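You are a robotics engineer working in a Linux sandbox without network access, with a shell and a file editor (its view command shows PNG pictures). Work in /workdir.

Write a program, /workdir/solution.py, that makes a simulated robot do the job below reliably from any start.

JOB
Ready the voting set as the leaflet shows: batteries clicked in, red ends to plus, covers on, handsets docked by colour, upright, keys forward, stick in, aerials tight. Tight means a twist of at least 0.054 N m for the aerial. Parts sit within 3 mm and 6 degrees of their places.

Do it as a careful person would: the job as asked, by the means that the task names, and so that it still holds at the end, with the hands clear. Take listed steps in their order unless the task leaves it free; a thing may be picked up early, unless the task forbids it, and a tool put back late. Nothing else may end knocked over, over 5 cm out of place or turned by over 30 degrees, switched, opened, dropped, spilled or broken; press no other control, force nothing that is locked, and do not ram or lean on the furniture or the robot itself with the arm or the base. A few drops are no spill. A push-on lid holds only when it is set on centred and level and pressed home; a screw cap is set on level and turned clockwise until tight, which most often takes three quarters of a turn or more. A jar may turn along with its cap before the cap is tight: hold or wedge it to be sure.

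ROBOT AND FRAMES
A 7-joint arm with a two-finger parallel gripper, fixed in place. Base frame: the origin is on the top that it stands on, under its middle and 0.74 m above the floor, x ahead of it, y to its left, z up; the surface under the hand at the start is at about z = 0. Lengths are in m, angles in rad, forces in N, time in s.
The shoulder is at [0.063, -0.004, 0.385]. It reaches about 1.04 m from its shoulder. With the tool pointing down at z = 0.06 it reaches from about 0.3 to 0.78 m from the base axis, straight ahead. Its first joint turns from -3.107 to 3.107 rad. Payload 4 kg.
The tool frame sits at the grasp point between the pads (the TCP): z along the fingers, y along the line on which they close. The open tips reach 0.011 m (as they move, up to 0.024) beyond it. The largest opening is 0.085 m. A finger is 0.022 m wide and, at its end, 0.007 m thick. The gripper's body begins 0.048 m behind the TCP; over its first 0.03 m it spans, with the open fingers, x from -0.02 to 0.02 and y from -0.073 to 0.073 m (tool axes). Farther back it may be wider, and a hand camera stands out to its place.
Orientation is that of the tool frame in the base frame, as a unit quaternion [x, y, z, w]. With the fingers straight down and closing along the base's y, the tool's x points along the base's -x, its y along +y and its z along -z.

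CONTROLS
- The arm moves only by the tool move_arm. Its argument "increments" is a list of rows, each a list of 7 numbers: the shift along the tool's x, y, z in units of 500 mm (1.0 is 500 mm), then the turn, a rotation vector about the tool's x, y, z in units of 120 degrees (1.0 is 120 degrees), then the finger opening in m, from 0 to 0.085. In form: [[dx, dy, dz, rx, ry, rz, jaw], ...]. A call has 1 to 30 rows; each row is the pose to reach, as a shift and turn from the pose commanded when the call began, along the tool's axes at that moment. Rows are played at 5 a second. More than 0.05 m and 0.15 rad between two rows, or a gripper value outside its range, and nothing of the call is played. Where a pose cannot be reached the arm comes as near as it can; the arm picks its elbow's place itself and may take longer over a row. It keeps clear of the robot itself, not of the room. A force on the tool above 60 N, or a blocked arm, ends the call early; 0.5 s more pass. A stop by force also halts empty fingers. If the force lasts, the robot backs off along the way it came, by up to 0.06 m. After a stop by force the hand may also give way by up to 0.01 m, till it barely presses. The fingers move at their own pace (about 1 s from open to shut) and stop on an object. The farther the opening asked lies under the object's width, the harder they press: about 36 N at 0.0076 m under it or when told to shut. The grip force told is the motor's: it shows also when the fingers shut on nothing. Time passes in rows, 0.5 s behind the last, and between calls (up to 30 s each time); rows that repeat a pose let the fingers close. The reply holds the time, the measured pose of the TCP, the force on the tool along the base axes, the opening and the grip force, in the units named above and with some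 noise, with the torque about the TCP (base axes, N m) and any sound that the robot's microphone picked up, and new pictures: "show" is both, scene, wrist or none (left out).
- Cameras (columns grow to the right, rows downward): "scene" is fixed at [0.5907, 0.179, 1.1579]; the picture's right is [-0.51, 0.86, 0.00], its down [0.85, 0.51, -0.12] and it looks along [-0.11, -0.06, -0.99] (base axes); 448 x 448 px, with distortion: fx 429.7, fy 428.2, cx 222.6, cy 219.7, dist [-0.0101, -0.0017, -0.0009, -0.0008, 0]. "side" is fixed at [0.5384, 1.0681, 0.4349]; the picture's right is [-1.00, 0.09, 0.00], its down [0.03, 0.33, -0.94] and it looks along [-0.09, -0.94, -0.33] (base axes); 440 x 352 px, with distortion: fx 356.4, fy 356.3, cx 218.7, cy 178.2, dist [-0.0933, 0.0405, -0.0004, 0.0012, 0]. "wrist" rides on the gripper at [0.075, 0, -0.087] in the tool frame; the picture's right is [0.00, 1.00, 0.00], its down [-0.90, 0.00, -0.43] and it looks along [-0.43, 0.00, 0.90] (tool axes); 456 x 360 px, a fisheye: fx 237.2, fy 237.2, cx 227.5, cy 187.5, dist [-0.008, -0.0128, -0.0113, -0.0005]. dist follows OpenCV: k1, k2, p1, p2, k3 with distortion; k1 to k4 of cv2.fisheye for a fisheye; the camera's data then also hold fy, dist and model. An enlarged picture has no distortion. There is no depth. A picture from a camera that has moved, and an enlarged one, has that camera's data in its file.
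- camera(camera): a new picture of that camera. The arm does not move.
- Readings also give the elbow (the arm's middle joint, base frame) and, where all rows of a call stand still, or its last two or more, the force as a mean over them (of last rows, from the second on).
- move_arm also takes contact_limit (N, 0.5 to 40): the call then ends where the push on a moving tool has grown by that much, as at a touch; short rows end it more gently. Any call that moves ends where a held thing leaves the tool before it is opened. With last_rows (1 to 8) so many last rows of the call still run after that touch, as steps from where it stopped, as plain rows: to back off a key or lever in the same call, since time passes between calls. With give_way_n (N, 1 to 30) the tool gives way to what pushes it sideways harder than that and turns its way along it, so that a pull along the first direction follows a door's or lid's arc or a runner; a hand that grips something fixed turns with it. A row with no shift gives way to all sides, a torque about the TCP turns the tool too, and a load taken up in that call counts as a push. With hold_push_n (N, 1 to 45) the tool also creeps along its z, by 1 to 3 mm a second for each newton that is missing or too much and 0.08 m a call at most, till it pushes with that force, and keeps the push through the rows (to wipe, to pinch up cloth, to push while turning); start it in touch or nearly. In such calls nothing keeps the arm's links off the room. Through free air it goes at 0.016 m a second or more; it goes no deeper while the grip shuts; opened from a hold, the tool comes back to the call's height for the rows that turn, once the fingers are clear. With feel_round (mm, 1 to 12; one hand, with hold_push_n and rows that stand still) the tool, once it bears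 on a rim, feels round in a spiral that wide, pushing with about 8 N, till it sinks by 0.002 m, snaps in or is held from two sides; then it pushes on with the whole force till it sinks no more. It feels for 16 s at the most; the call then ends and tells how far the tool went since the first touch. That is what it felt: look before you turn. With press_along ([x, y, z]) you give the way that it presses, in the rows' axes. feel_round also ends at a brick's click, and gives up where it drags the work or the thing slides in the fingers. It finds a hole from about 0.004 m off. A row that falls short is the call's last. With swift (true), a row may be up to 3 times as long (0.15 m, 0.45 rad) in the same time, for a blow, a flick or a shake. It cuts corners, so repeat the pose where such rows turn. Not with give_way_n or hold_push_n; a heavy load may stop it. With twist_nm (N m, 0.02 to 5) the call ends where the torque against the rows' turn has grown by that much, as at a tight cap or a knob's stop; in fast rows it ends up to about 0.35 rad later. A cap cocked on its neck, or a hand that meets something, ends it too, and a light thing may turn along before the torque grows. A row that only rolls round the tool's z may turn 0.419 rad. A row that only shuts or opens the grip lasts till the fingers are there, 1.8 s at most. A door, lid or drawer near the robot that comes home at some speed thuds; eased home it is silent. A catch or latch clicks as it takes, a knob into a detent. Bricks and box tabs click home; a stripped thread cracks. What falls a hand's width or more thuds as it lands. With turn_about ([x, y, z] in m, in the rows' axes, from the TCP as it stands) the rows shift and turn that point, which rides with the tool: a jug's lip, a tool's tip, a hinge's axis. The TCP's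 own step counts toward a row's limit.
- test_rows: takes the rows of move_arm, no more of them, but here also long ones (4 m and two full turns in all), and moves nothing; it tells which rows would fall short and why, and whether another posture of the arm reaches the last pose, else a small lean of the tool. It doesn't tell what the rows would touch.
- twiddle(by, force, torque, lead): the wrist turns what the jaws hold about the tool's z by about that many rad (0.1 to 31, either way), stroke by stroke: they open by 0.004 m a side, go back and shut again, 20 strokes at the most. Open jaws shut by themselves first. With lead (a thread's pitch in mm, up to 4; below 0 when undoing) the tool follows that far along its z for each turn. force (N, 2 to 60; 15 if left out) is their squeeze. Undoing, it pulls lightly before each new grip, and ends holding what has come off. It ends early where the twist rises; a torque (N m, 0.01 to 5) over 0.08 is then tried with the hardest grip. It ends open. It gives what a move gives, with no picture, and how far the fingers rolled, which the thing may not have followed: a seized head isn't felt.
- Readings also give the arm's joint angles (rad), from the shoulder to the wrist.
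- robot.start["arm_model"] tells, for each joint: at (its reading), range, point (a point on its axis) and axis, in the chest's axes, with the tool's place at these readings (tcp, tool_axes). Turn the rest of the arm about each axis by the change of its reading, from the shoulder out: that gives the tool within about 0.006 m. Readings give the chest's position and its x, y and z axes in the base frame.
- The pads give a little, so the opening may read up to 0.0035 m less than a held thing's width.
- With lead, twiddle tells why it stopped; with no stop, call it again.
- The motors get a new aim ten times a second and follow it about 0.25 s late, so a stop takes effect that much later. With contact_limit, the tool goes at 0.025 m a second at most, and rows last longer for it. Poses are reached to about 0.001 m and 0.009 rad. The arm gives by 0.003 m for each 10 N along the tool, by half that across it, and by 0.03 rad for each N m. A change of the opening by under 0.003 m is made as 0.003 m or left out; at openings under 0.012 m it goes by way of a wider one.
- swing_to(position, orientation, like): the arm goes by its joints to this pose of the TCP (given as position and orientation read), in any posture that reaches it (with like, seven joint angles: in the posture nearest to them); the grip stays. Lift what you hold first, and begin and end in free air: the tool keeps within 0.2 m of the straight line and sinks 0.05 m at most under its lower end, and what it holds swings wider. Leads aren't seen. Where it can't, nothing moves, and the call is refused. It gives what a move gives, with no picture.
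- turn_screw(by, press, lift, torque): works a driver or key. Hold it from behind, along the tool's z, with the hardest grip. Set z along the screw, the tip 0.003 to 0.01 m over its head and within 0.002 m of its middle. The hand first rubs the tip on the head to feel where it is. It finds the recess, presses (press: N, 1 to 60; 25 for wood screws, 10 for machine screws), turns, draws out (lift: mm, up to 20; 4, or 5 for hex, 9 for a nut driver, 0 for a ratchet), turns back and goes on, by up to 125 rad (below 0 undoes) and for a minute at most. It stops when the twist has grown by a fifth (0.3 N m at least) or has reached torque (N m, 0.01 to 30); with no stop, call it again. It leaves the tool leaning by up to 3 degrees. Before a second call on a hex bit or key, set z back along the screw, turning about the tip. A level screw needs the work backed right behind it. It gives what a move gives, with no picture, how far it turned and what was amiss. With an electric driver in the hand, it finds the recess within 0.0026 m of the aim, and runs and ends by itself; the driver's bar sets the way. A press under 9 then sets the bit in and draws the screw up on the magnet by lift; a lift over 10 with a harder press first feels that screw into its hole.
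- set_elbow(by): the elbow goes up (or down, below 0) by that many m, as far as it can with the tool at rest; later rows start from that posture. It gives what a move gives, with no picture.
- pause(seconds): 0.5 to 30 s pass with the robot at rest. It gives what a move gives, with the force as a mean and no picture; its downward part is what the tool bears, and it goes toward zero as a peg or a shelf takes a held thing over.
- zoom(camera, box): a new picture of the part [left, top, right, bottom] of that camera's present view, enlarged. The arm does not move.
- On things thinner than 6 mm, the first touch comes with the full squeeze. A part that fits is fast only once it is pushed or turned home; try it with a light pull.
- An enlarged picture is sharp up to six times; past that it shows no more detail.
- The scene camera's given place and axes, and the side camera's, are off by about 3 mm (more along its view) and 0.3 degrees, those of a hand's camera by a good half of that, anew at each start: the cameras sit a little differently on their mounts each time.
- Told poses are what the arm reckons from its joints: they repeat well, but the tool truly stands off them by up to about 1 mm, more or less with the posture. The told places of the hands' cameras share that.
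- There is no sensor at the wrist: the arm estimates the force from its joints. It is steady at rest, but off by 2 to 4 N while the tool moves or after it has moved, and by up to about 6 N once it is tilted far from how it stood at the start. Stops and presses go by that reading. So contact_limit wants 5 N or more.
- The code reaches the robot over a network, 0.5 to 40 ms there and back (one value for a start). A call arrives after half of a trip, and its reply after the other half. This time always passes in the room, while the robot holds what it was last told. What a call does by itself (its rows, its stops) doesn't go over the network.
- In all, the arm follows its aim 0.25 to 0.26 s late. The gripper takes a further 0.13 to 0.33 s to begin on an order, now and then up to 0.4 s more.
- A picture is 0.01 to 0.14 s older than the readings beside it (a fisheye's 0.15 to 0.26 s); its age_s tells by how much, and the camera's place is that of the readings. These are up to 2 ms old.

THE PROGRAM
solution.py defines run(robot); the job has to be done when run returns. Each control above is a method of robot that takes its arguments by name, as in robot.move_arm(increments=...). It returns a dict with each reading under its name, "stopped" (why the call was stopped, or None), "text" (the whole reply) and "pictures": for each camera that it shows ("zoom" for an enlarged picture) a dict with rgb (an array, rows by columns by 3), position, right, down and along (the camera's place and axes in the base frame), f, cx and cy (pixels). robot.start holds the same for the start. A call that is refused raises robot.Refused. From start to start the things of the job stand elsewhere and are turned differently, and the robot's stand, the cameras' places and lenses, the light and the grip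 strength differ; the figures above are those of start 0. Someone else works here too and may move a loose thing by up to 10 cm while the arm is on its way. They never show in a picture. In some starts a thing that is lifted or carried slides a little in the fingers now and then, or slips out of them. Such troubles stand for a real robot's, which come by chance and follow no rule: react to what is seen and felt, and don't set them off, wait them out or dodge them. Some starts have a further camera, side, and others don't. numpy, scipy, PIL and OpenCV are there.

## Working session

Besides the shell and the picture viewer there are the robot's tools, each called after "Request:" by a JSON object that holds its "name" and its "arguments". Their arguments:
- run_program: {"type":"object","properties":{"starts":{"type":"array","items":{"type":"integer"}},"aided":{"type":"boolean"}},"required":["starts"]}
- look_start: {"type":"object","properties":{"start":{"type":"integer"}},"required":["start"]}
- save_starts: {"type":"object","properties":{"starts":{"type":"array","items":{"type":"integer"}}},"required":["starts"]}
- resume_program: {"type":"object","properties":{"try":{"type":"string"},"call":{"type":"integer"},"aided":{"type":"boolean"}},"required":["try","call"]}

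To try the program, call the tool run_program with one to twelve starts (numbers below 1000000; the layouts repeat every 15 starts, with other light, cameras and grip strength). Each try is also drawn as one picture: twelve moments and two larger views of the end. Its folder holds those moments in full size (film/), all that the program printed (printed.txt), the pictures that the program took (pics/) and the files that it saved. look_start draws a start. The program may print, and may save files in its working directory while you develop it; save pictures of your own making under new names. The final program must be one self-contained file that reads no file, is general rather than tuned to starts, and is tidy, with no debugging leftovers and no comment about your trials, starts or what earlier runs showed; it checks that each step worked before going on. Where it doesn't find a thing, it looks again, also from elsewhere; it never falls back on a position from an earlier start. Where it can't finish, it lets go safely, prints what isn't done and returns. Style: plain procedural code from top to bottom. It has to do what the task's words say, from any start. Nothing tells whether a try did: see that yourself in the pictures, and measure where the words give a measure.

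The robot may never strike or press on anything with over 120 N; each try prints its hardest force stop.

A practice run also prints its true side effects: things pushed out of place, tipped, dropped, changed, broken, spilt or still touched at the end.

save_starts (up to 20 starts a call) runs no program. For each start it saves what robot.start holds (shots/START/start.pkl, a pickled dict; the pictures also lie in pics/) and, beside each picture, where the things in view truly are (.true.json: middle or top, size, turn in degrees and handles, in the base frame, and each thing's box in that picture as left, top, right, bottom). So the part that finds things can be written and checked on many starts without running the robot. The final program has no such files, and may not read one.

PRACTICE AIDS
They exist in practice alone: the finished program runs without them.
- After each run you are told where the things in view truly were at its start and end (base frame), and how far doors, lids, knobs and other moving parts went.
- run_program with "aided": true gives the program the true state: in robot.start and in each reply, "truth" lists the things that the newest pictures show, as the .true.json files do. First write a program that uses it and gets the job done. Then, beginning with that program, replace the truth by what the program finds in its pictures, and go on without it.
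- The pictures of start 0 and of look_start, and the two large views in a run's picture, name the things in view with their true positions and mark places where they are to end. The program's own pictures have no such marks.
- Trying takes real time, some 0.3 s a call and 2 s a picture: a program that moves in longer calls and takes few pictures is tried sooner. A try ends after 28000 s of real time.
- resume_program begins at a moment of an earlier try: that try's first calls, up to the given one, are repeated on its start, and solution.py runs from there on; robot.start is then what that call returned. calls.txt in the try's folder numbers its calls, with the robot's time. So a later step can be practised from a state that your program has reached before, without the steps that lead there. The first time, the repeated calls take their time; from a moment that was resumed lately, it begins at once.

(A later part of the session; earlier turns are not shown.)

Request:
{"name": "run_program", "arguments": {"starts": [102,112,113,114,115,116,117,118,119,120,121,122]}}

```text
start 102: the program ran to its end; ended at 1506 s after 1051 calls; force stops 0; side effects: none; picture: runs/048_start102/film.png
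truly, at the start (base frame, m): voting dock middle [0.443, -0.006, 0.027], turned -135.0 degrees; blue voting handset middle [0.349, 0.077, 0.012], turned -138.0 degrees; green voting handset middle [0.195, 0.046, 0.012], turned -147.0 degrees; orange voting handset middle [0.399, 0.28, 0.012], turned -165.0 degrees; battery middle [0.667, 0.077, 0.007], turned -30.0 degrees; battery middle [0.582, 0.458, 0.007], turned 46.0 degrees; blue battery cover middle [0.777, 0.407, 0.006], turned -102.0 degrees; battery middle [0.836, 0.181, 0.007], turned 166.0 degrees; battery middle [0.609, 0.241, 0.007], turned 46.0 degrees; green battery cover middle [0.607, 0.153, 0.006], turned -110.0 degrees; battery middle [0.478, 0.2, 0.007], turned 0.0 degrees; battery middle [0.42, 0.156, 0.007], turned 16.0 degrees; orange battery cover middle [0.715, 0.189, 0.006], turned -111.0 degrees; aerial middle [0.324, -0.181, 0.05], turned -152.0 degrees; aerial middle [0.235, -0.228, 0.05], turned -152.0 degrees; receiver stick middle [0.28, -0.204, 0.035], turned -152.0 degrees
truly, at the end (base frame, m): voting dock middle [0.444, -0.005, 0.027], turned -135.0 degrees; blue voting handset middle [0.489, 0.062, 0.083], turned -45.0 degrees; green voting handset middle [0.432, 0.007, 0.083], turned -46.0 degrees; orange voting handset middle [0.376, -0.05, 0.083], turned -48.0 degrees; battery middle [0.439, 0.013, 0.086], turned 45.0 degrees; battery middle [0.426, 0.0, 0.086], turned 45.0 degrees; blue battery cover middle [0.493, 0.058, 0.086], turned 43.0 degrees; battery middle [0.496, 0.068, 0.086], turned -124.0 degrees; battery middle [0.483, 0.056, 0.086], turned 44.0 degrees; green battery cover middle [0.437, 0.002, 0.086], turned 44.0 degrees; battery middle [0.383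, -0.044, 0.086], turned -135.0 degrees; battery middle [0.37, -0.056, 0.086], turned 45.0 degrees; orange battery cover middle [0.38, -0.054, 0.086], turned -50.0 degrees; aerial middle [0.391, -0.117, 0.091], turned -135.0 degrees; aerial middle [0.556, 0.048, 0.091], turned -135.0 degrees; receiver stick middle [0.444, -0.062, 0.058], turned -135.0 degrees
batteries in the orange handset: the battery 2 was not between the fingers
The voting set is ready.

start 112: the program ran to its end; ended at 1648 s after 1176 calls; force stops 0; side effects: none; picture: runs/048_start112/film.png
truly, at the start (base frame, m): voting dock middle [0.475, 0.073, 0.027], turned -151.0 degrees; blue voting handset middle [0.336, 0.133, 0.012], turned -139.0 degrees; green voting handset middle [0.258, 0.171, 0.012], turned -142.0 degrees; orange voting handset middle [0.374, 0.389, 0.012], turned -32.0 degrees; battery middle [0.586, 0.506, 0.007], turned -13.0 degrees; battery middle [0.445, 0.229, 0.007], turned 19.0 degrees; blue battery cover middle [0.815, 0.375, 0.006], turned -161.0 degrees; battery middle [0.678, 0.349, 0.007], turned 30.0 degrees; battery middle [0.494, 0.281, 0.007], turned 14.0 degrees; green battery cover middle [0.621, 0.261, 0.006], turned -119.0 degrees; battery middle [0.746, 0.429, 0.007], turned 141.0 degrees; battery middle [0.479, 0.437, 0.007], turned 8.0 degrees; orange battery cover middle [0.743, 0.247, 0.006], turned 160.0 degrees; aerial middle [0.289, -0.09, 0.05], turned -119.0 degrees; aerial middle [0.241, -0.177, 0.05], turned -119.0 degrees; receiver stick middle [0.265, -0.133, 0.035], turned -119.0 degrees
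truly, at the end (base frame, m): voting dock middle [0.475, 0.073, 0.027], turned -151.0 degrees; blue voting handset middle [0.538, 0.125, 0.083], turned -61.0 degrees; green voting handset middle [0.467, 0.086, 0.083], turned -61.0 degrees; orange voting handset middle [0.398, 0.047, 0.083], turned -62.0 degrees; battery middle [0.53, 0.121, 0.086], turned 29.0 degrees; battery middle [0.46, 0.081, 0.086], turned 26.0 degrees; blue battery cover middle [0.541, 0.12, 0.086], turned -69.0 degrees; battery middle [0.476, 0.09, 0.086], turned 27.0 degrees; battery middle [0.391, 0.042, 0.086], turned 150.0 degrees; green battery cover middle [0.47, 0.081, 0.086], turned -65.0 degrees; battery middle [0.546, 0.129, 0.086], turned 13.0 degrees; battery middle [0.406, 0.051, 0.086], turned -151.0 degrees; orange battery cover middle [0.401, 0.042, 0.086], turned 83.0 degrees; aerial middle [0.394, -0.021, 0.091], turned -103.0 degrees; aerial middle [0.598, 0.093, 0.091], turned -104.0 degrees; receiver stick middle [0.46, 0.019, 0.058], turned -151.0 degrees
The voting set is ready.

start 113: the program ran to its end; ended at 1486 s after 1027 calls; force stops 0; side effects: none; picture: runs/048_start113/film.png
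truly, at the start (base frame, m): voting dock middle [0.532, -0.01, 0.027], turned -136.0 degrees; blue voting handset middle [0.324, 0.155, 0.012], turned -116.0 degrees; green voting handset middle [0.2, 0.052, 0.012], turned -125.0 degrees; orange voting handset middle [0.452, 0.229, 0.012], turned -25.0 degrees; battery middle [0.586, 0.42, 0.007], turned 54.0 degrees; battery middle [0.644, 0.258, 0.007], turned 21.0 degrees; blue battery cover middle [0.826, 0.295, 0.006], turned 168.0 degrees; battery middle [0.492, 0.409, 0.007], turned 36.0 degrees; battery middle [0.54, 0.369, 0.007], turned 82.0 degrees; green battery cover middle [0.599, 0.189, 0.006], turned -137.0 degrees; battery middle [0.481, 0.32, 0.007], turned -30.0 degrees; battery middle [0.717, 0.296, 0.007], turned 56.0 degrees; orange battery cover middle [0.711, 0.134, 0.006], turned -86.0 degrees; aerial middle [0.343, -0.21, 0.05], turned -155.0 degrees; aerial middle [0.253, -0.253, 0.05], turned -155.0 degrees; receiver stick middle [0.298, -0.232, 0.035], turned -155.0 degrees
truly, at the end (base frame, m): voting dock middle [0.532, -0.01, 0.027], turned -136.0 degrees; blue voting handset middle [0.579, 0.057, 0.083], turned -45.0 degrees; green voting handset middle [0.521, 0.002, 0.083], turned -46.0 degrees; orange voting handset middle [0.464, -0.054, 0.083], turned -46.0 degrees; battery middle [0.528, 0.008, 0.086], turned -136.0 degrees; battery middle [0.573, 0.051, 0.086], turned 44.0 degrees; blue battery cover middle [0.584, 0.053, 0.086], turned -135.0 degrees; battery middle [0.515, -0.005, 0.086], turned 44.0 degrees; battery middle [0.472, -0.049, 0.086], turned 80.0 degrees; green battery cover middle [0.526, -0.002, 0.086], turned -47.0 degrees; battery middle [0.458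, -0.061, 0.086], turned -136.0 degrees; battery middle [0.586, 0.063, 0.086], turned -137.0 degrees; orange battery cover middle [0.469, -0.058, 0.086], turned -64.0 degrees; aerial middle [0.477, -0.122, 0.091], turned -134.0 degrees; aerial middle [0.646, 0.041, 0.091], turned -132.0 degrees; receiver stick middle [0.531, -0.067, 0.058], turned -136.0 degrees
the green cover: the green cover slipped out of the fingers
docking the blue handset: the blue handset slipped out of the fingers
The voting set is ready.

start 114: the program ran to its end; ended at 1477 s after 1055 calls; force stops 0; side effects: none; picture: runs/048_start114/film.png
truly, at the start (base frame, m): voting dock middle [0.47, -0.031, 0.027], turned -118.0 degrees; blue voting handset middle [0.297, 0.038, 0.012], turned -120.0 degrees; green voting handset middle [0.201, -0.152, 0.012], turned -145.0 degrees; orange voting handset middle [0.33, 0.201, 0.012], turned -137.0 degrees; battery middle [0.401, 0.136, 0.007], turned -171.0 degrees; battery middle [0.872, 0.236, 0.007], turned 99.0 degrees; blue battery cover middle [0.686, 0.423, 0.006], turned -41.0 degrees; battery middle [0.69, 0.152, 0.007], turned -50.0 degrees; battery middle [0.689, 0.054, 0.007], turned 169.0 degrees; green battery cover middle [0.6, 0.122, 0.006], turned -132.0 degrees; battery middle [0.758, 0.165, 0.007], turned -34.0 degrees; battery middle [0.444, 0.336, 0.007], turned 85.0 degrees; orange battery cover middle [0.697, 0.233, 0.006], turned -142.0 degrees; aerial middle [0.344, -0.232, 0.05], turned -165.0 degrees; aerial middle [0.247, -0.257, 0.05], turned -165.0 degrees; receiver stick middle [0.296, -0.245, 0.035], turned -165.0 degrees
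truly, at the end (base frame, m): voting dock middle [0.47, -0.031, 0.027], turned -118.0 degrees; blue voting handset middle [0.494, 0.046, 0.083], turned -29.0 degrees; green voting handset middle [0.456, -0.024, 0.083], turned -28.0 degrees; orange voting handset middle [0.419, -0.094, 0.083], turned -29.0 degrees; battery middle [0.415, -0.102, 0.086], turned 62.0 degrees; battery middle [0.49, 0.038, 0.086], turned -118.0 degrees; blue battery cover middle [0.499, 0.043, 0.086], turned -28.0 degrees; battery middle [0.452, -0.032, 0.086], turned 61.0 degrees; battery middle [0.498, 0.054, 0.086], turned -118.0 degrees; green battery cover middle [0.462, -0.026, 0.086], turned -34.0 degrees; battery middle [0.461, -0.016, 0.086], turned 56.0 degrees; battery middle [0.423, -0.086, 0.086], turned 62.0 degrees; orange battery cover middle [0.424, -0.097, 0.086], turned 31.0 degrees; aerial middle [0.452, -0.154, 0.091], turned -161.0 degrees; aerial middle [0.562, 0.052, 0.091], turned -116.0 degrees; receiver stick middle [0.486, -0.085, 0.058], turned -119.0 degrees
The voting set is ready.

start 115: the program ran to its end; ended at 1489 s after 1045 calls; force stops 0; side effects: none; picture: runs/048_start115/film.png
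truly, at the start (base frame, m): voting dock middle [0.38, -0.117, 0.027], turned -116.0 degrees; blue voting handset middle [0.229, 0.023, 0.012], turned -22.0 degrees; green voting handset middle [0.098, -0.201, 0.012], turned -114.0 degrees; orange voting handset middle [0.293, 0.122, 0.012], turned 108.0 degrees; battery middle [0.422, 0.089, 0.007], turned -31.0 degrees; battery middle [0.397, 0.37, 0.007], turned -179.0 degrees; blue battery cover middle [0.69, 0.236, 0.006], turned -138.0 degrees; battery middle [0.413, 0.269, 0.007], turned 168.0 degrees; battery middle [0.566, 0.384, 0.007], turned -23.0 degrees; green battery cover middle [0.509, 0.067, 0.006], turned -149.0 degrees; battery middle [0.609, 0.037, 0.007], turned -48.0 degrees; battery middle [0.603, 0.159, 0.007], turned 162.0 degrees; orange battery cover middle [0.7, 0.108, 0.006], turned 161.0 degrees; aerial middle [0.25, -0.304, 0.05], turned -129.0 degrees; aerial middle [0.187, -0.382, 0.05], turned -129.0 degrees; receiver stick middle [0.218, -0.343, 0.035], turned -129.0 degrees
truly, at the end (base frame, m): voting dock middle [0.38, -0.117, 0.027], turned -116.0 degrees; blue voting handset middle [0.401, -0.039, 0.083], turned -27.0 degrees; green voting handset middle [0.367, -0.111, 0.083], turned -28.0 degrees; orange voting handset middle [0.331, -0.181, 0.083], turned -27.0 degrees; battery middle [0.363, -0.119, 0.086], turned 64.0 degrees; battery middle [0.327, -0.19, 0.086], turned -116.0 degrees; blue battery cover middle [0.407, -0.042, 0.086], turned 146.0 degrees; battery middle [0.335, -0.173, 0.086], turned -117.0 degrees; battery middle [0.371, -0.103, 0.086], turned -116.0 degrees; green battery cover middle [0.372, -0.113, 0.086], turned 136.0 degrees; battery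 middle [0.398, -0.047, 0.086], turned 63.0 degrees; battery middle [0.406, -0.031, 0.086], turned -66.0 degrees; orange battery cover middle [0.336, -0.184, 0.086], turned -114.0 degrees; aerial middle [0.47, -0.031, 0.091], turned -68.0 degrees; aerial middle [0.366, -0.241, 0.091], turned -115.0 degrees; receiver stick middle [0.399, -0.17, 0.058], turned -116.0 degrees
batteries in the blue handset: the blue handset slipped out of the fingers
docking the green handset: the green handset slipped out of the fingers
The voting set is ready.

start 116: the program ran to its end; ended at 1694 s after 1185 calls; force stops 0; side effects: none; picture: runs/048_start116/film.png
truly, at the start (base frame, m): voting dock middle [0.513, 0.015, 0.027], turned -144.0 degrees; blue voting handset middle [0.341, 0.106, 0.012], turned 122.0 degrees; green voting handset middle [0.229, -0.002, 0.012], turned -124.0 degrees; orange voting handset middle [0.391, 0.317, 0.012], turned -71.0 degrees; battery middle [0.466, 0.229, 0.007], turned 37.0 degrees; battery middle [0.482, 0.176, 0.007], turned -102.0 degrees; blue battery cover middle [0.782, 0.361, 0.006], turned 90.0 degrees; battery middle [0.752, 0.174, 0.007], turned 28.0 degrees; battery middle [0.565, 0.459, 0.007], turned 34.0 degrees; green battery cover middle [0.616, 0.196, 0.006], turned -45.0 degrees; battery middle [0.805, 0.15, 0.007], turned 35.0 degrees; battery middle [0.513, 0.35, 0.007], turned 136.0 degrees; orange battery cover middle [0.695, 0.244, 0.006], turned -114.0 degrees; aerial middle [0.364, -0.109, 0.05], turned -103.0 degrees; aerial middle [0.342, -0.206, 0.05], turned -103.0 degrees; receiver stick middle [0.353, -0.157, 0.035], turned -103.0 degrees
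truly, at the end (base frame, m): voting dock middle [0.513, 0.014, 0.027], turned -145.0 degrees; blue voting handset middle [0.569, 0.074, 0.083], turned -55.0 degrees; green voting handset middle [0.504, 0.028, 0.083], turned -54.0 degrees; orange voting handset middle [0.438, -0.019, 0.083], turned -54.0 degrees; battery middle [0.431, -0.024, 0.086], turned -142.0 degrees; battery middle [0.511, 0.032, 0.086], turned -144.0 degrees; blue battery cover middle [0.572, 0.069, 0.086], turned 36.0 degrees; battery middle [0.497, 0.022, 0.086], turned -144.0 degrees; battery middle [0.576, 0.079, 0.086], turned -145.0 degrees; green battery cover middle [0.507, 0.023, 0.086], turned -139.0 degrees; battery middle [0.562, 0.068, 0.086], turned 36.0 degrees; battery middle [0.445, -0.014, 0.086], turned -144.0 degrees; orange battery cover middle [0.441, -0.024, 0.086], turned -65.0 degrees; aerial middle [0.633, 0.048, 0.091], turned -98.0 degrees; aerial middle [0.442, -0.088, 0.091], turned -100.0 degrees; receiver stick middle [0.503, -0.041, 0.058], turned -145.0 degrees
batteries in the green handset: the battery 4 slipped out of the fingers
the green cover: the green cover slipped out of the fingers
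the blue cover: the blue cover slipped out of the fingers
the stick: the stick slipped out of the fingers
the stick: the stick did not come to rest as planned
The voting set is ready.

start 117: the program ran to its end; ended at 1472 s after 1059 calls; force stops 0; side effects: none; picture: runs/048_start117/film.png
truly, at the start (base frame, m): voting dock middle [0.443, -0.006, 0.027], turned -135.0 degrees; blue voting handset middle [0.349, 0.077, 0.012], turned -138.0 degrees; green voting handset middle [0.195, 0.046, 0.012], turned -147.0 degrees; orange voting handset middle [0.399, 0.28, 0.012], turned -165.0 degrees; battery middle [0.667, 0.077, 0.007], turned -30.0 degrees; battery middle [0.582, 0.458, 0.007], turned 46.0 degrees; blue battery cover middle [0.777, 0.407, 0.006], turned -102.0 degrees; battery middle [0.836, 0.181, 0.007], turned 166.0 degrees; battery middle [0.609, 0.241, 0.007], turned 46.0 degrees; green battery cover middle [0.607, 0.153, 0.006], turned -110.0 degrees; battery middle [0.478, 0.2, 0.007], turned 0.0 degrees; battery middle [0.42, 0.156, 0.007], turned 16.0 degrees; orange battery cover middle [0.715, 0.189, 0.006], turned -111.0 degrees; aerial middle [0.324, -0.181, 0.05], turned -152.0 degrees; aerial middle [0.235, -0.228, 0.05], turned -152.0 degrees; receiver stick middle [0.28, -0.204, 0.035], turned -152.0 degrees
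truly, at the end (base frame, m): voting dock middle [0.443, -0.007, 0.027], turned -136.0 degrees; blue voting handset middle [0.49, 0.061, 0.083], turned -47.0 degrees; green voting handset middle [0.432, 0.004, 0.083], turned -46.0 degrees; orange voting handset middle [0.376, -0.051, 0.083], turned -45.0 degrees; battery middle [0.484, 0.054, 0.086], turned 44.0 degrees; battery middle [0.426, -0.003, 0.086], turned 44.0 degrees; blue battery cover middle [0.494, 0.056, 0.086], turned -57.0 degrees; battery middle [0.497, 0.067, 0.086], turned 44.0 degrees; battery middle [0.439, 0.01, 0.086], turned -135.0 degrees; green battery cover middle [0.437, -0.001, 0.086], turned -46.0 degrees; battery middle [0.37, -0.058, 0.086], turned 44.0 degrees; battery middle [0.383, -0.045, 0.086], turned 42.0 degrees; orange battery cover middle [0.38, -0.056, 0.086], turned 44.0 degrees; aerial middle [0.389, -0.119, 0.091], turned -135.0 degrees; aerial middle [0.556, 0.045, 0.091], turned -132.0 degrees; receiver stick middle [0.443, -0.063, 0.058], turned -133.0 degrees
The voting set is ready.

start 118: the program ran to its end; ended at 1767 s after 1277 calls; force stops 0; side effects: none; picture: runs/048_start118/film.png
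truly, at the start (base frame, m): voting dock middle [0.399, -0.008, 0.027], turned -150.0 degrees; blue voting handset middle [0.31, 0.113, 0.012], turned -133.0 degrees; green voting handset middle [0.17, 0.138, 0.012], turned -168.0 degrees; orange voting handset middle [0.344, 0.262, 0.012], turned -124.0 degrees; battery middle [0.792, 0.236, 0.007], turned 143.0 degrees; battery middle [0.29, 0.378, 0.007], turned -164.0 degrees; blue battery cover middle [0.686, 0.462, 0.006], turned 157.0 degrees; battery middle [0.478, 0.426, 0.007], turned -88.0 degrees; battery middle [0.699, 0.091, 0.007], turned -159.0 degrees; green battery cover middle [0.535, 0.182, 0.006], turned -94.0 degrees; battery middle [0.723, 0.17, 0.007], turned 41.0 degrees; battery middle [0.263, 0.182, 0.007], turned 150.0 degrees; orange battery cover middle [0.621, 0.126, 0.006], turned -150.0 degrees; aerial middle [0.27, -0.168, 0.05], turned -165.0 degrees; aerial middle [0.173, -0.194, 0.05], turned -165.0 degrees; receiver stick middle [0.221, -0.181, 0.035], turned -165.0 degrees
truly, at the end (base frame, m): voting dock middle [0.398, -0.008, 0.027], turned -150.0 degrees; blue voting handset middle [0.459, 0.046, 0.083], turned -60.0 degrees; green voting handset middle [0.391, 0.005, 0.083], turned -60.0 degrees; orange voting handset middle [0.321, -0.034, 0.083], turned -60.0 degrees; battery middle [0.468, 0.05, 0.086], turned 30.0 degrees; battery middle [0.314, -0.039, 0.086], turned -149.0 degrees; blue battery cover middle [0.463, 0.041, 0.086], turned 32.0 degrees; battery middle [0.399, 0.009, 0.086], turned -150.0 degrees; battery middle [0.452, 0.041, 0.086], turned 30.0 degrees; green battery cover middle [0.394, 0.0, 0.086], turned 1.0 degrees; battery middle [0.384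, 0.0, 0.086], turned 30.0 degrees; battery middle [0.329, -0.03, 0.086], turned -140.0 degrees; orange battery cover middle [0.325, -0.04, 0.086], turned -60.0 degrees; aerial middle [0.319, -0.104, 0.091], turned -107.0 degrees; aerial middle [0.521, 0.015, 0.091], turned -147.0 degrees; receiver stick middle [0.384, -0.063, 0.058], turned 30.0 degrees
batteries in the blue handset: the battery 3 was not between the fingers
batteries in the blue handset: the battery 4 cannot be brought to its place in this grip
the stick: the stick slipped out of the fingers
the stick: the stick slipped out of the fingers
The voting set is ready.

start 119: the program ran to its end; ended at 1481 s after 1050 calls; force stops 0; side effects: none; picture: runs/048_start119/film.png
truly, at the start (base frame, m): voting dock middle [0.384, -0.075, 0.027], turned -134.0 degrees; blue voting handset middle [0.21, 0.012, 0.012], turned 124.0 degrees; green voting handset middle [0.129, -0.153, 0.012], turned -111.0 degrees; orange voting handset middle [0.326, 0.179, 0.012], turned -55.0 degrees; battery middle [0.656, 0.323, 0.007], turned -11.0 degrees; battery middle [0.69, 0.022, 0.007], turned -74.0 degrees; blue battery cover middle [0.838, 0.204, 0.006], turned -168.0 degrees; battery middle [0.419, 0.372, 0.007], turned 34.0 degrees; battery middle [0.533, 0.021, 0.007], turned -54.0 degrees; green battery cover middle [0.606, 0.073, 0.006], turned -145.0 degrees; battery middle [0.502, 0.359, 0.007], turned -161.0 degrees; battery middle [0.489, 0.442, 0.007], turned 12.0 degrees; orange battery cover middle [0.639, 0.199, 0.006], turned -68.0 degrees; aerial middle [0.291, -0.25, 0.05], turned -169.0 degrees; aerial middle [0.193, -0.27, 0.05], turned -169.0 degrees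; receiver stick middle [0.242, -0.26, 0.035], turned -169.0 degrees
truly, at the end (base frame, m): voting dock middle [0.384, -0.075, 0.027], turned -134.0 degrees; blue voting handset middle [0.428, -0.007, 0.083], turned -44.0 degrees; green voting handset middle [0.373, -0.064, 0.083], turned -46.0 degrees; orange voting handset middle [0.316, -0.122, 0.083], turned -45.0 degrees; battery middle [0.38, -0.058, 0.086], turned -134.0 degrees; battery middle [0.434, -0.001, 0.086], turned -133.0 degrees; blue battery cover middle [0.432, -0.011, 0.086], turned -44.0 degrees; battery middle [0.31, -0.129, 0.086], turned 46.0 degrees; battery middle [0.422, -0.014, 0.086], turned -130.0 degrees; green battery cover middle [0.378, -0.068, 0.086], turned 107.0 degrees; battery middle [0.323, -0.116, 0.086], turned 46.0 degrees; battery middle [0.367, -0.071, 0.086], turned 46.0 degrees; orange battery cover middle [0.321, -0.126, 0.086], turned -66.0 degrees; aerial middle [0.333, -0.189, 0.091], turned -131.0 degrees; aerial middle [0.496, -0.02, 0.091], turned -130.0 degrees; receiver stick middle [0.385, -0.132, 0.058], turned -134.0 degrees
The voting set is ready.

start 120: the program ran to its end; ended at 1687 s after 1218 calls; force stops 0; side effects: none; picture: runs/048_start120/film.png
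truly, at the start (base frame, m): voting dock middle [0.385, -0.044, 0.027], turned -134.0 degrees; blue voting handset middle [0.234, 0.08, 0.012], turned 129.0 degrees; green voting handset middle [0.123, -0.135, 0.012], turned -114.0 degrees; orange voting handset middle [0.316, 0.168, 0.012], turned 9.0 degrees; battery middle [0.668, 0.247, 0.007], turned -132.0 degrees; battery middle [0.626, 0.201, 0.007], turned 114.0 degrees; blue battery cover middle [0.815, 0.184, 0.006], turned -168.0 degrees; battery middle [0.557, 0.448, 0.007], turned -89.0 degrees; battery middle [0.425, 0.394, 0.007], turned 67.0 degrees; green battery cover middle [0.536, 0.13, 0.006], turned -140.0 degrees; battery middle [0.53, -0.037, 0.007], turned -110.0 degrees; battery middle [0.391, 0.285, 0.007], turned 140.0 degrees; orange battery cover middle [0.612, 0.069, 0.006], turned -119.0 degrees; aerial middle [0.231, -0.161, 0.05], turned -127.0 degrees; aerial middle [0.171, -0.241, 0.05], turned -127.0 degrees; receiver stick middle [0.201, -0.201, 0.035], turned -127.0 degrees
truly, at the end (base frame, m): voting dock middle [0.385, -0.044, 0.027], turned -134.0 degrees; blue voting handset middle [0.429, 0.024, 0.083], turned -47.0 degrees; green voting handset middle [0.374, -0.033, 0.083], turned -46.0 degrees; orange voting handset middle [0.318, -0.09, 0.083], turned -45.0 degrees; battery middle [0.436, 0.03, 0.086], turned 46.0 degrees; battery middle [0.368, -0.04, 0.086], turned -134.0 degrees; blue battery cover middle [0.433, 0.02, 0.086], turned -91.0 degrees; battery middle [0.381, -0.027, 0.086], turned -134.0 degrees; battery middle [0.324, -0.084, 0.086], turned 46.0 degrees; green battery cover middle [0.379, -0.037, 0.086], turned 112.0 degrees; battery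 middle [0.423, 0.017, 0.086], turned 46.0 degrees; battery middle [0.312, -0.097, 0.086], turned 46.0 degrees; orange battery cover middle [0.322, -0.095, 0.086], turned -134.0 degrees; aerial middle [0.497, 0.011, 0.091], turned -86.0 degrees; aerial middle [0.334, -0.157, 0.091], turned -86.0 degrees; receiver stick middle [0.386, -0.1, 0.058], turned -135.0 degrees
batteries in the blue handset: the battery 3 slipped out of the fingers
batteries in the blue handset: the battery 3 slipped out of the fingers
the blue cover: the blue cover slipped out of the fingers
The voting set is ready.

start 121: the program ran to its end; ended at 1476 s after 1045 calls; force stops 0; side effects: none; picture: runs/048_start121/film.png
truly, at the start (base frame, m): voting dock middle [0.399, -0.06, 0.027], turned -134.0 degrees; blue voting handset middle [0.269, -0.001, 0.012], turned -154.0 degrees; green voting handset middle [0.153, -0.148, 0.012], turned -149.0 degrees; orange voting handset middle [0.387, 0.119, 0.012], turned -135.0 degrees; battery middle [0.555, 0.467, 0.007], turned -142.0 degrees; battery middle [0.454, 0.382, 0.007], turned -83.0 degrees; blue battery cover middle [0.749, 0.225, 0.006], turned -170.0 degrees; battery middle [0.314, 0.141, 0.007], turned -59.0 degrees; battery middle [0.678, 0.363, 0.007], turned -31.0 degrees; green battery cover middle [0.609, 0.044, 0.006], turned -156.0 degrees; battery middle [0.696, -0.046, 0.007], turned -13.0 degrees; battery middle [0.21, 0.076, 0.007], turned -137.0 degrees; orange battery cover middle [0.71, 0.122, 0.006], turned -117.0 degrees; aerial middle [0.254, -0.221, 0.05], turned -128.0 degrees; aerial middle [0.192, -0.3, 0.05], turned -128.0 degrees; receiver stick middle [0.223, -0.26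, 0.035], turned -128.0 degrees
truly, at the end (base frame, m): voting dock middle [0.4, -0.06, 0.027], turned -135.0 degrees; blue voting handset middle [0.446, 0.008, 0.083], turned -45.0 degrees; green voting handset middle [0.389, -0.05, 0.083], turned -45.0 degrees; orange voting handset middle [0.332, -0.105, 0.083], turned -45.0 degrees; battery middle [0.395, -0.044, 0.086], turned 44.0 degrees; battery middle [0.338, -0.099, 0.086], turned -134.0 degrees; blue battery cover middle [0.45, 0.003, 0.086], turned -46.0 degrees; battery middle [0.326, -0.112, 0.086], turned -133.0 degrees; battery middle [0.383, -0.056, 0.086], turned 44.0 degrees; green battery cover middle [0.393, -0.054, 0.086], turned -122.0 degrees; battery middle [0.44, 0.001, 0.086], turned 44.0 degrees; battery middle [0.453, 0.014, 0.086], turned 43.0 degrees; orange battery cover middle [0.336, -0.11, 0.086], turned 43.0 degrees; aerial middle [0.512, -0.007, 0.091], turned -42.0 degrees; aerial middle [0.347, -0.173, 0.091], turned -87.0 degrees; receiver stick middle [0.4, -0.116, 0.058], turned -137.0 degrees
the orange cover: the orange cover was not between the fingers
The voting set is ready.

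start 122: the program ran to its end; ended at 1566 s after 1134 calls; force stops 0; side effects: none; picture: runs/048_start122/film.png
truly, at the start (base frame, m): voting dock middle [0.488, 0.038, 0.027], turned 28.0 degrees; blue voting handset middle [0.361, 0.137, 0.012], turned -139.0 degrees; green voting handset middle [0.216, 0.164, 0.012], turned -106.0 degrees; orange voting handset middle [0.472, 0.241, 0.012], turned -141.0 degrees; battery middle [0.465, 0.362, 0.007], turned -128.0 degrees; battery middle [0.874, 0.329, 0.007], turned -164.0 degrees; blue battery cover middle [0.65, 0.304, 0.006], turned 24.0 degrees; battery middle [0.601, 0.499, 0.007], turned -92.0 degrees; battery middle [0.665, 0.144, 0.007], turned -131.0 degrees; green battery cover middle [0.599, 0.212, 0.006], turned -66.0 degrees; battery middle [0.345, 0.359, 0.007], turned 101.0 degrees; battery middle [0.29, 0.256, 0.007], turned 75.0 degrees; orange battery cover middle [0.788, 0.218, 0.006], turned -139.0 degrees; aerial middle [0.4, -0.14, 0.05], turned -154.0 degrees; aerial middle [0.311, -0.184, 0.05], turned -154.0 degrees; receiver stick middle [0.356, -0.162, 0.035], turned -154.0 degrees
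truly, at the end (base frame, m): voting dock middle [0.488, 0.038, 0.027], turned 29.0 degrees; blue voting handset middle [0.426, -0.014, 0.083], turned 118.0 degrees; green voting handset middle [0.497, 0.024, 0.083], turned 116.0 degrees; orange voting handset middle [0.565, 0.062, 0.083], turned 119.0 degrees; battery middle [0.573, 0.067, 0.086], turned -152.0 degrees; battery middle [0.418, -0.018, 0.086], turned -152.0 degrees; blue battery cover middle [0.423, -0.008, 0.086], turned 3.0 degrees; battery middle [0.434, -0.009, 0.086], turned -152.0 degrees; battery middle [0.488, 0.02, 0.086], turned 28.0 degrees; green battery cover middle [0.494, 0.029, 0.086], turned 143.0 degrees; battery middle [0.557, 0.059, 0.086], turned -152.0 degrees; battery middle [0.504, 0.029, 0.086], turned -152.0 degrees; orange battery cover middle [0.562, 0.068, 0.086], turned 118.0 degrees; aerial middle [0.571, 0.131, 0.091], turned -150.0 degrees; aerial middle [0.365, 0.019, 0.091], turned -104.0 degrees; receiver stick middle [0.505, 0.093, 0.058], turned 29.0 degrees
batteries in the blue handset: the battery 5 slipped out of the fingers
batteries in the blue handset: the battery 5 slipped out of the fingers
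docking the green handset: there is no clear way for the arm
docking the green handset: the green handset met something on its way down
The voting set is ready.
```

```bash
cd /workdir/dev; n=$(grep -n "no clear way" ../runs/048_start122/log.txt | head -1 | cut -d: -f1); sed -n "$((n-22)),$((n+50))p" ../runs/048_start122/log.txt | grep -v -E "top lead|press |-> 0" | sed -e 's/^ *//' -e 's/-0\.0\b/0/g' | cut -c1-160
```

```text
818.8 c703    -> True
827.4 c715   let_go 0.0050
828.5 c716    -> orange handset
829.9 c717   take green handset fn
829.9 c717   move_aside green handset list
829.9 c717    take green handset fn
838.6 c724     locate f054 green handset d [0.4 0.4 0 0 0.0 -0.1] share 0.98 at [400.4 380.8 11.5 0 0 -119.5]
849.6 c733     -> {pitch=0.524 offset=0.000 width=0.050 opening=0.066 cost=0.599 total=0.893}
849.6 c733    set_down [390.0 370.0 62.0 0 -90.0 0]
849.6 c733     line_up fn
849.6 c733      low way len 0.05 top 0.128 0.3s q [1.39, 1.05, -0.08, 2.06, 1.69, 1.12, 0.05]
859.1 c737      followed miss 0.0016 q [1.84, 1.12, 0.56, 2.1, -1.55, -0.54, 3.06]
860.1 c739      regard f055 green handset d [-1.1 0.1 1.0 0 -0.1 0] share 0.94 at [389.0 369.2 119.2 1.6 -88.9 -3.3]
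860.1 c740      -> [390.0 370.0 62.0 0 -90.0 0]
869.3 c749     let_go
870.6 c750      -> green handset
871.5 c751   take green handset fn
875.2 c754    trouble there is no clear way for the arm
876.1 c755   survey
891.9 c765    overview f056
891.9 c765   take green handset fn
899.0 c770    locate f057 green handset d [-0.1 -0.4 0.5 -0.1 0 0] share 0.99 at [390.6 370.3 61.9 -0.2 -90.0 -0.2]
910.4 c779    -> {pitch=0.000 offset=0.000 width=0.050 opening=0.066 cost=0.002 total=0.065}
910.4 c779   line_up fn dock
910.4 c779    low way len 0.37 top 0.219 0.3s q [0.05, 0.52, -0.01, 1.83, 0.01, 0.78, -1.14]
915.5 c781    followed miss 0.0009 q [0.24, 0.53, 0.27, 1.84, -0.19, 0.79, -0.95]
916.5 c783    regard f058 green handset d [0.5 -0.7 -0.6 -0.1 0.2 0] share 0.98 at [495.3 23.2 161.5 -48.0 -80.5 -47.8]
916.5 c785    locate f059 dock d [0.2 0.5 0.4 0 0.0 -0.1] share 1.00 at [487.4 39.0 22.4 0 0.0 28.3]
916.5 c785    -> [495.0 24.8 100.9 -48.0 -80.4 -48.0]
923.3 c792   locate f060 dock d [-0.1 -0.2 0.6 0 0 0.0] share 0.93 at [487.4 38.8 22.6 0 0 28.3]
923.3 c792   feel_in [495.1 24.6 101.1 -48.0 -80.4 -48.0] 0.0060 3 3.5000
925.4 c794    !! stopped in row 2: the force on the tool changed by as much as was asked; the commanded pose now lies on the ro [] z 172.0 F [-1.7, -0.2, 2.7] w
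927.6 c796    trouble the green handset met something on its way down
929.1 c797   set_down [330.0 310.0 62.0 0 -90.0 0]
929.1 c797    line_up fn
929.1 c797     low way len 0.37 top 0.282 0.3s q [0.85, 0.56, 0, 1.95, 0.0, 0.62, -0.86]
935.2 c799     followed miss 0.0004 q [0.83, 0.56, -0.03, 1.95, 0.02, 0.62, -0.88]
936.2 c801     regard f061 green handset d [-7.8 0.5 -0.2 -0.1 -1.1 -0.3] share 1.00 at [330.8 310.6 114.2 0.2 -91.1 -0.3]
936.2 c802     -> [330.0 310.0 62.0 0 -90.0 0]
945.7 c812    let_go
947.0 c813     -> green handset
948.7 c814   survey
954.6 c821    overview f062
954.6 c821   take green handset fn
961.3 c826    locate f063 green handset d [-0.3 -0.4 0.6 -0.2 0.0 0] share 1.00 at [329.9 310.6 61.7 -0.2 -90.0 -0.2]
969.4 c832    -> {pitch=0.000 offset=0.000 width=0.050 opening=0.066 cost=0.001 total=0.065}
969.4 c832   line_up fn dock
969.4 c832    low way len 0.34 top 0.219 0.3s q [0.05, 0.52, -0.01, 1.82, 0.01, 0.79, -1.14]
974.2 c834    followed miss 0.0013 q [0.26, 0.53, 0.3, 1.83, -0.2, 0.81, -0.94]
975.3 c836    regard f064 green handset d [0.7 -0.7 -0.8 -0.2 0.2 0.0] share 0.98 at [496.0 24.1 162.4 -47.8 -80.5 -47.9]
975.3 c838    locate f065 dock d [0 0.2 0.6 0 0.0 0.0] share 1.00 at [487.4 39.0 22.6 0 0 28.3]
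975.3 c838    -> [495.0 24.8 101.1 -48.0 -80.4 -48.0]
980.3 c843   locate f066 dock d [0 0.0 0.5 0 0.0 0.0] share 1.00 at [487.3 39.0 22.5 0 0 28.3]
980.3 c843   feel_in [495.0 24.8 101.0 -48.0 -80.4 -48.0] 0.0060 3 3.5000
991.6 c857    -> True
1000.2 c869   let_go 0.0050
1001.4 c870    -> green handset
1002.7 c871   take blue handset fn
1002.7 c871   move_aside blue handset list
1002.7 c871    take blue handset fn
```

```bash
cd /workdir/dev; n=$(grep -n "cannot be brought" ../runs/048_start118/log.txt | head -1 | cut -d: -f1); sed -n "$((n-16)),$((n+22))p" ../runs/048_start118/log.txt | grep -v -E "top lead|press |-> 0" | sed -e 's/^ *//' -e 's/-0\.0\b/0/g' | cut -c1-160
```

```text
456.3 c367      followed miss 0.0006 q [0.29, 0.93, -0.11, 1.73, 0.49, -0.02, -0.3]
457.3 c369      regard f028 battery 4 d [0.3 0.0 0.2 0.0 0.1 0.0] share 0.86 at [649.5 249.8 67.7 0.4 -0.1 -149.9]
457.3 c370      -> [650.0 250.0 7.1 0 0 -150.0]
467.9 c380     let_go
469.1 c381      -> battery 4
470.6 c382   take battery 4 fn
475.4 c386    locate f029 battery 4 d [0.4 0.5 0.2 0.0 0.0 0.0] share 0.91 at [651.2 250.3 7.3 0.0 0.0 -150.0]
485.2 c393    -> {pitch=0.000 offset=0.000 width=0.014 opening=0.030 cost=0.002 total=0.646}
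485.2 c393   line_up fn blue handset
485.2 c393    low way len 0.38 top 0.101 0.3s q [0.47, 0.63, 0.0, 2.43, 0.1, 0.08, 0.26]
490.7 c395    followed miss 0.0013 q [0.47, 0.63, 0, 2.43, 0.15, 0.08, 0.21]
491.8 c397    regard f030 battery 4 d [-0.2 0.0 0.2 0 0.1 0.2] share 0.57 at [305.4 121.8 80.2 -0.1 0.1 -132.8]
491.8 c399    locate f031 blue handset d [1.7 0.7 0.3 0.0 0 0.8] share 0.94 at [312.7 114.9 11.8 0.0 0 -131.9]
491.8 c399    trouble the battery 4 cannot be brought to its place in this grip
491.8 c399   set_down [270.0 350.0 7.1 0 0 -120.0]
491.8 c399    line_up fn
491.8 c399     low way len 0.24 top 0.101 0.4s q [1.05, 0.76, 0.01, 1.99, 0.01, 0.39, 0]
495.8 c400     followed miss 0.0015 q [1.03, 0.76, -0.01, 2.0, 0.06, 0.39, -0.04]
496.9 c402     regard f032 battery 4 d [0.4 0.0 -0.2 0.0 0.3 -0.1] share 0.92 at [268.6 348.6 67.3 0.4 0.4 -120.0]
496.9 c403     -> [270.0 350.0 7.1 0 0 -120.0]
505.4 c411    let_go
507.4 c412     -> battery 4
509.1 c413   survey
515.6 c420    overview f033
515.6 c420   take battery 4 fn
523.9 c425    locate f034 battery 4 d [0.4 0.4 0.0 0 0.0 -0.1] share 0.85 at [270.3 349.1 7.1 0.0 0.0 -120.0]
535.4 c434    -> {pitch=0.000 offset=0.000 width=0.014 opening=0.030 cost=0.002 total=0.588}
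535.4 c434   line_up fn blue handset
535.4 c434    low way len 0.24 top 0.101 0.5s q [0.4, 0.63, -0.05, 2.43, 0.27, 0.09, 0.13]
538.9 c435    followed miss 0.0011 q [0.43, 0.63, -0.03, 2.42, 0.14, 0.1, 0.26]
539.9 c437    regard f035 battery 4 d [0.2 0.1 0.6 0 0 0.1] share 0.63 at [303.3 119.0 80.6 -0.4 -0.2 -131.7]
539.9 c439    locate f036 blue handset d [0.2 0.2 0.4 0.0 0.0 0.0] share 0.89 at [312.7 114.7 11.9 0.0 0 -131.9]
539.9 c439    -> [304.0 118.5 19.9 0.0 0 -131.9]
```

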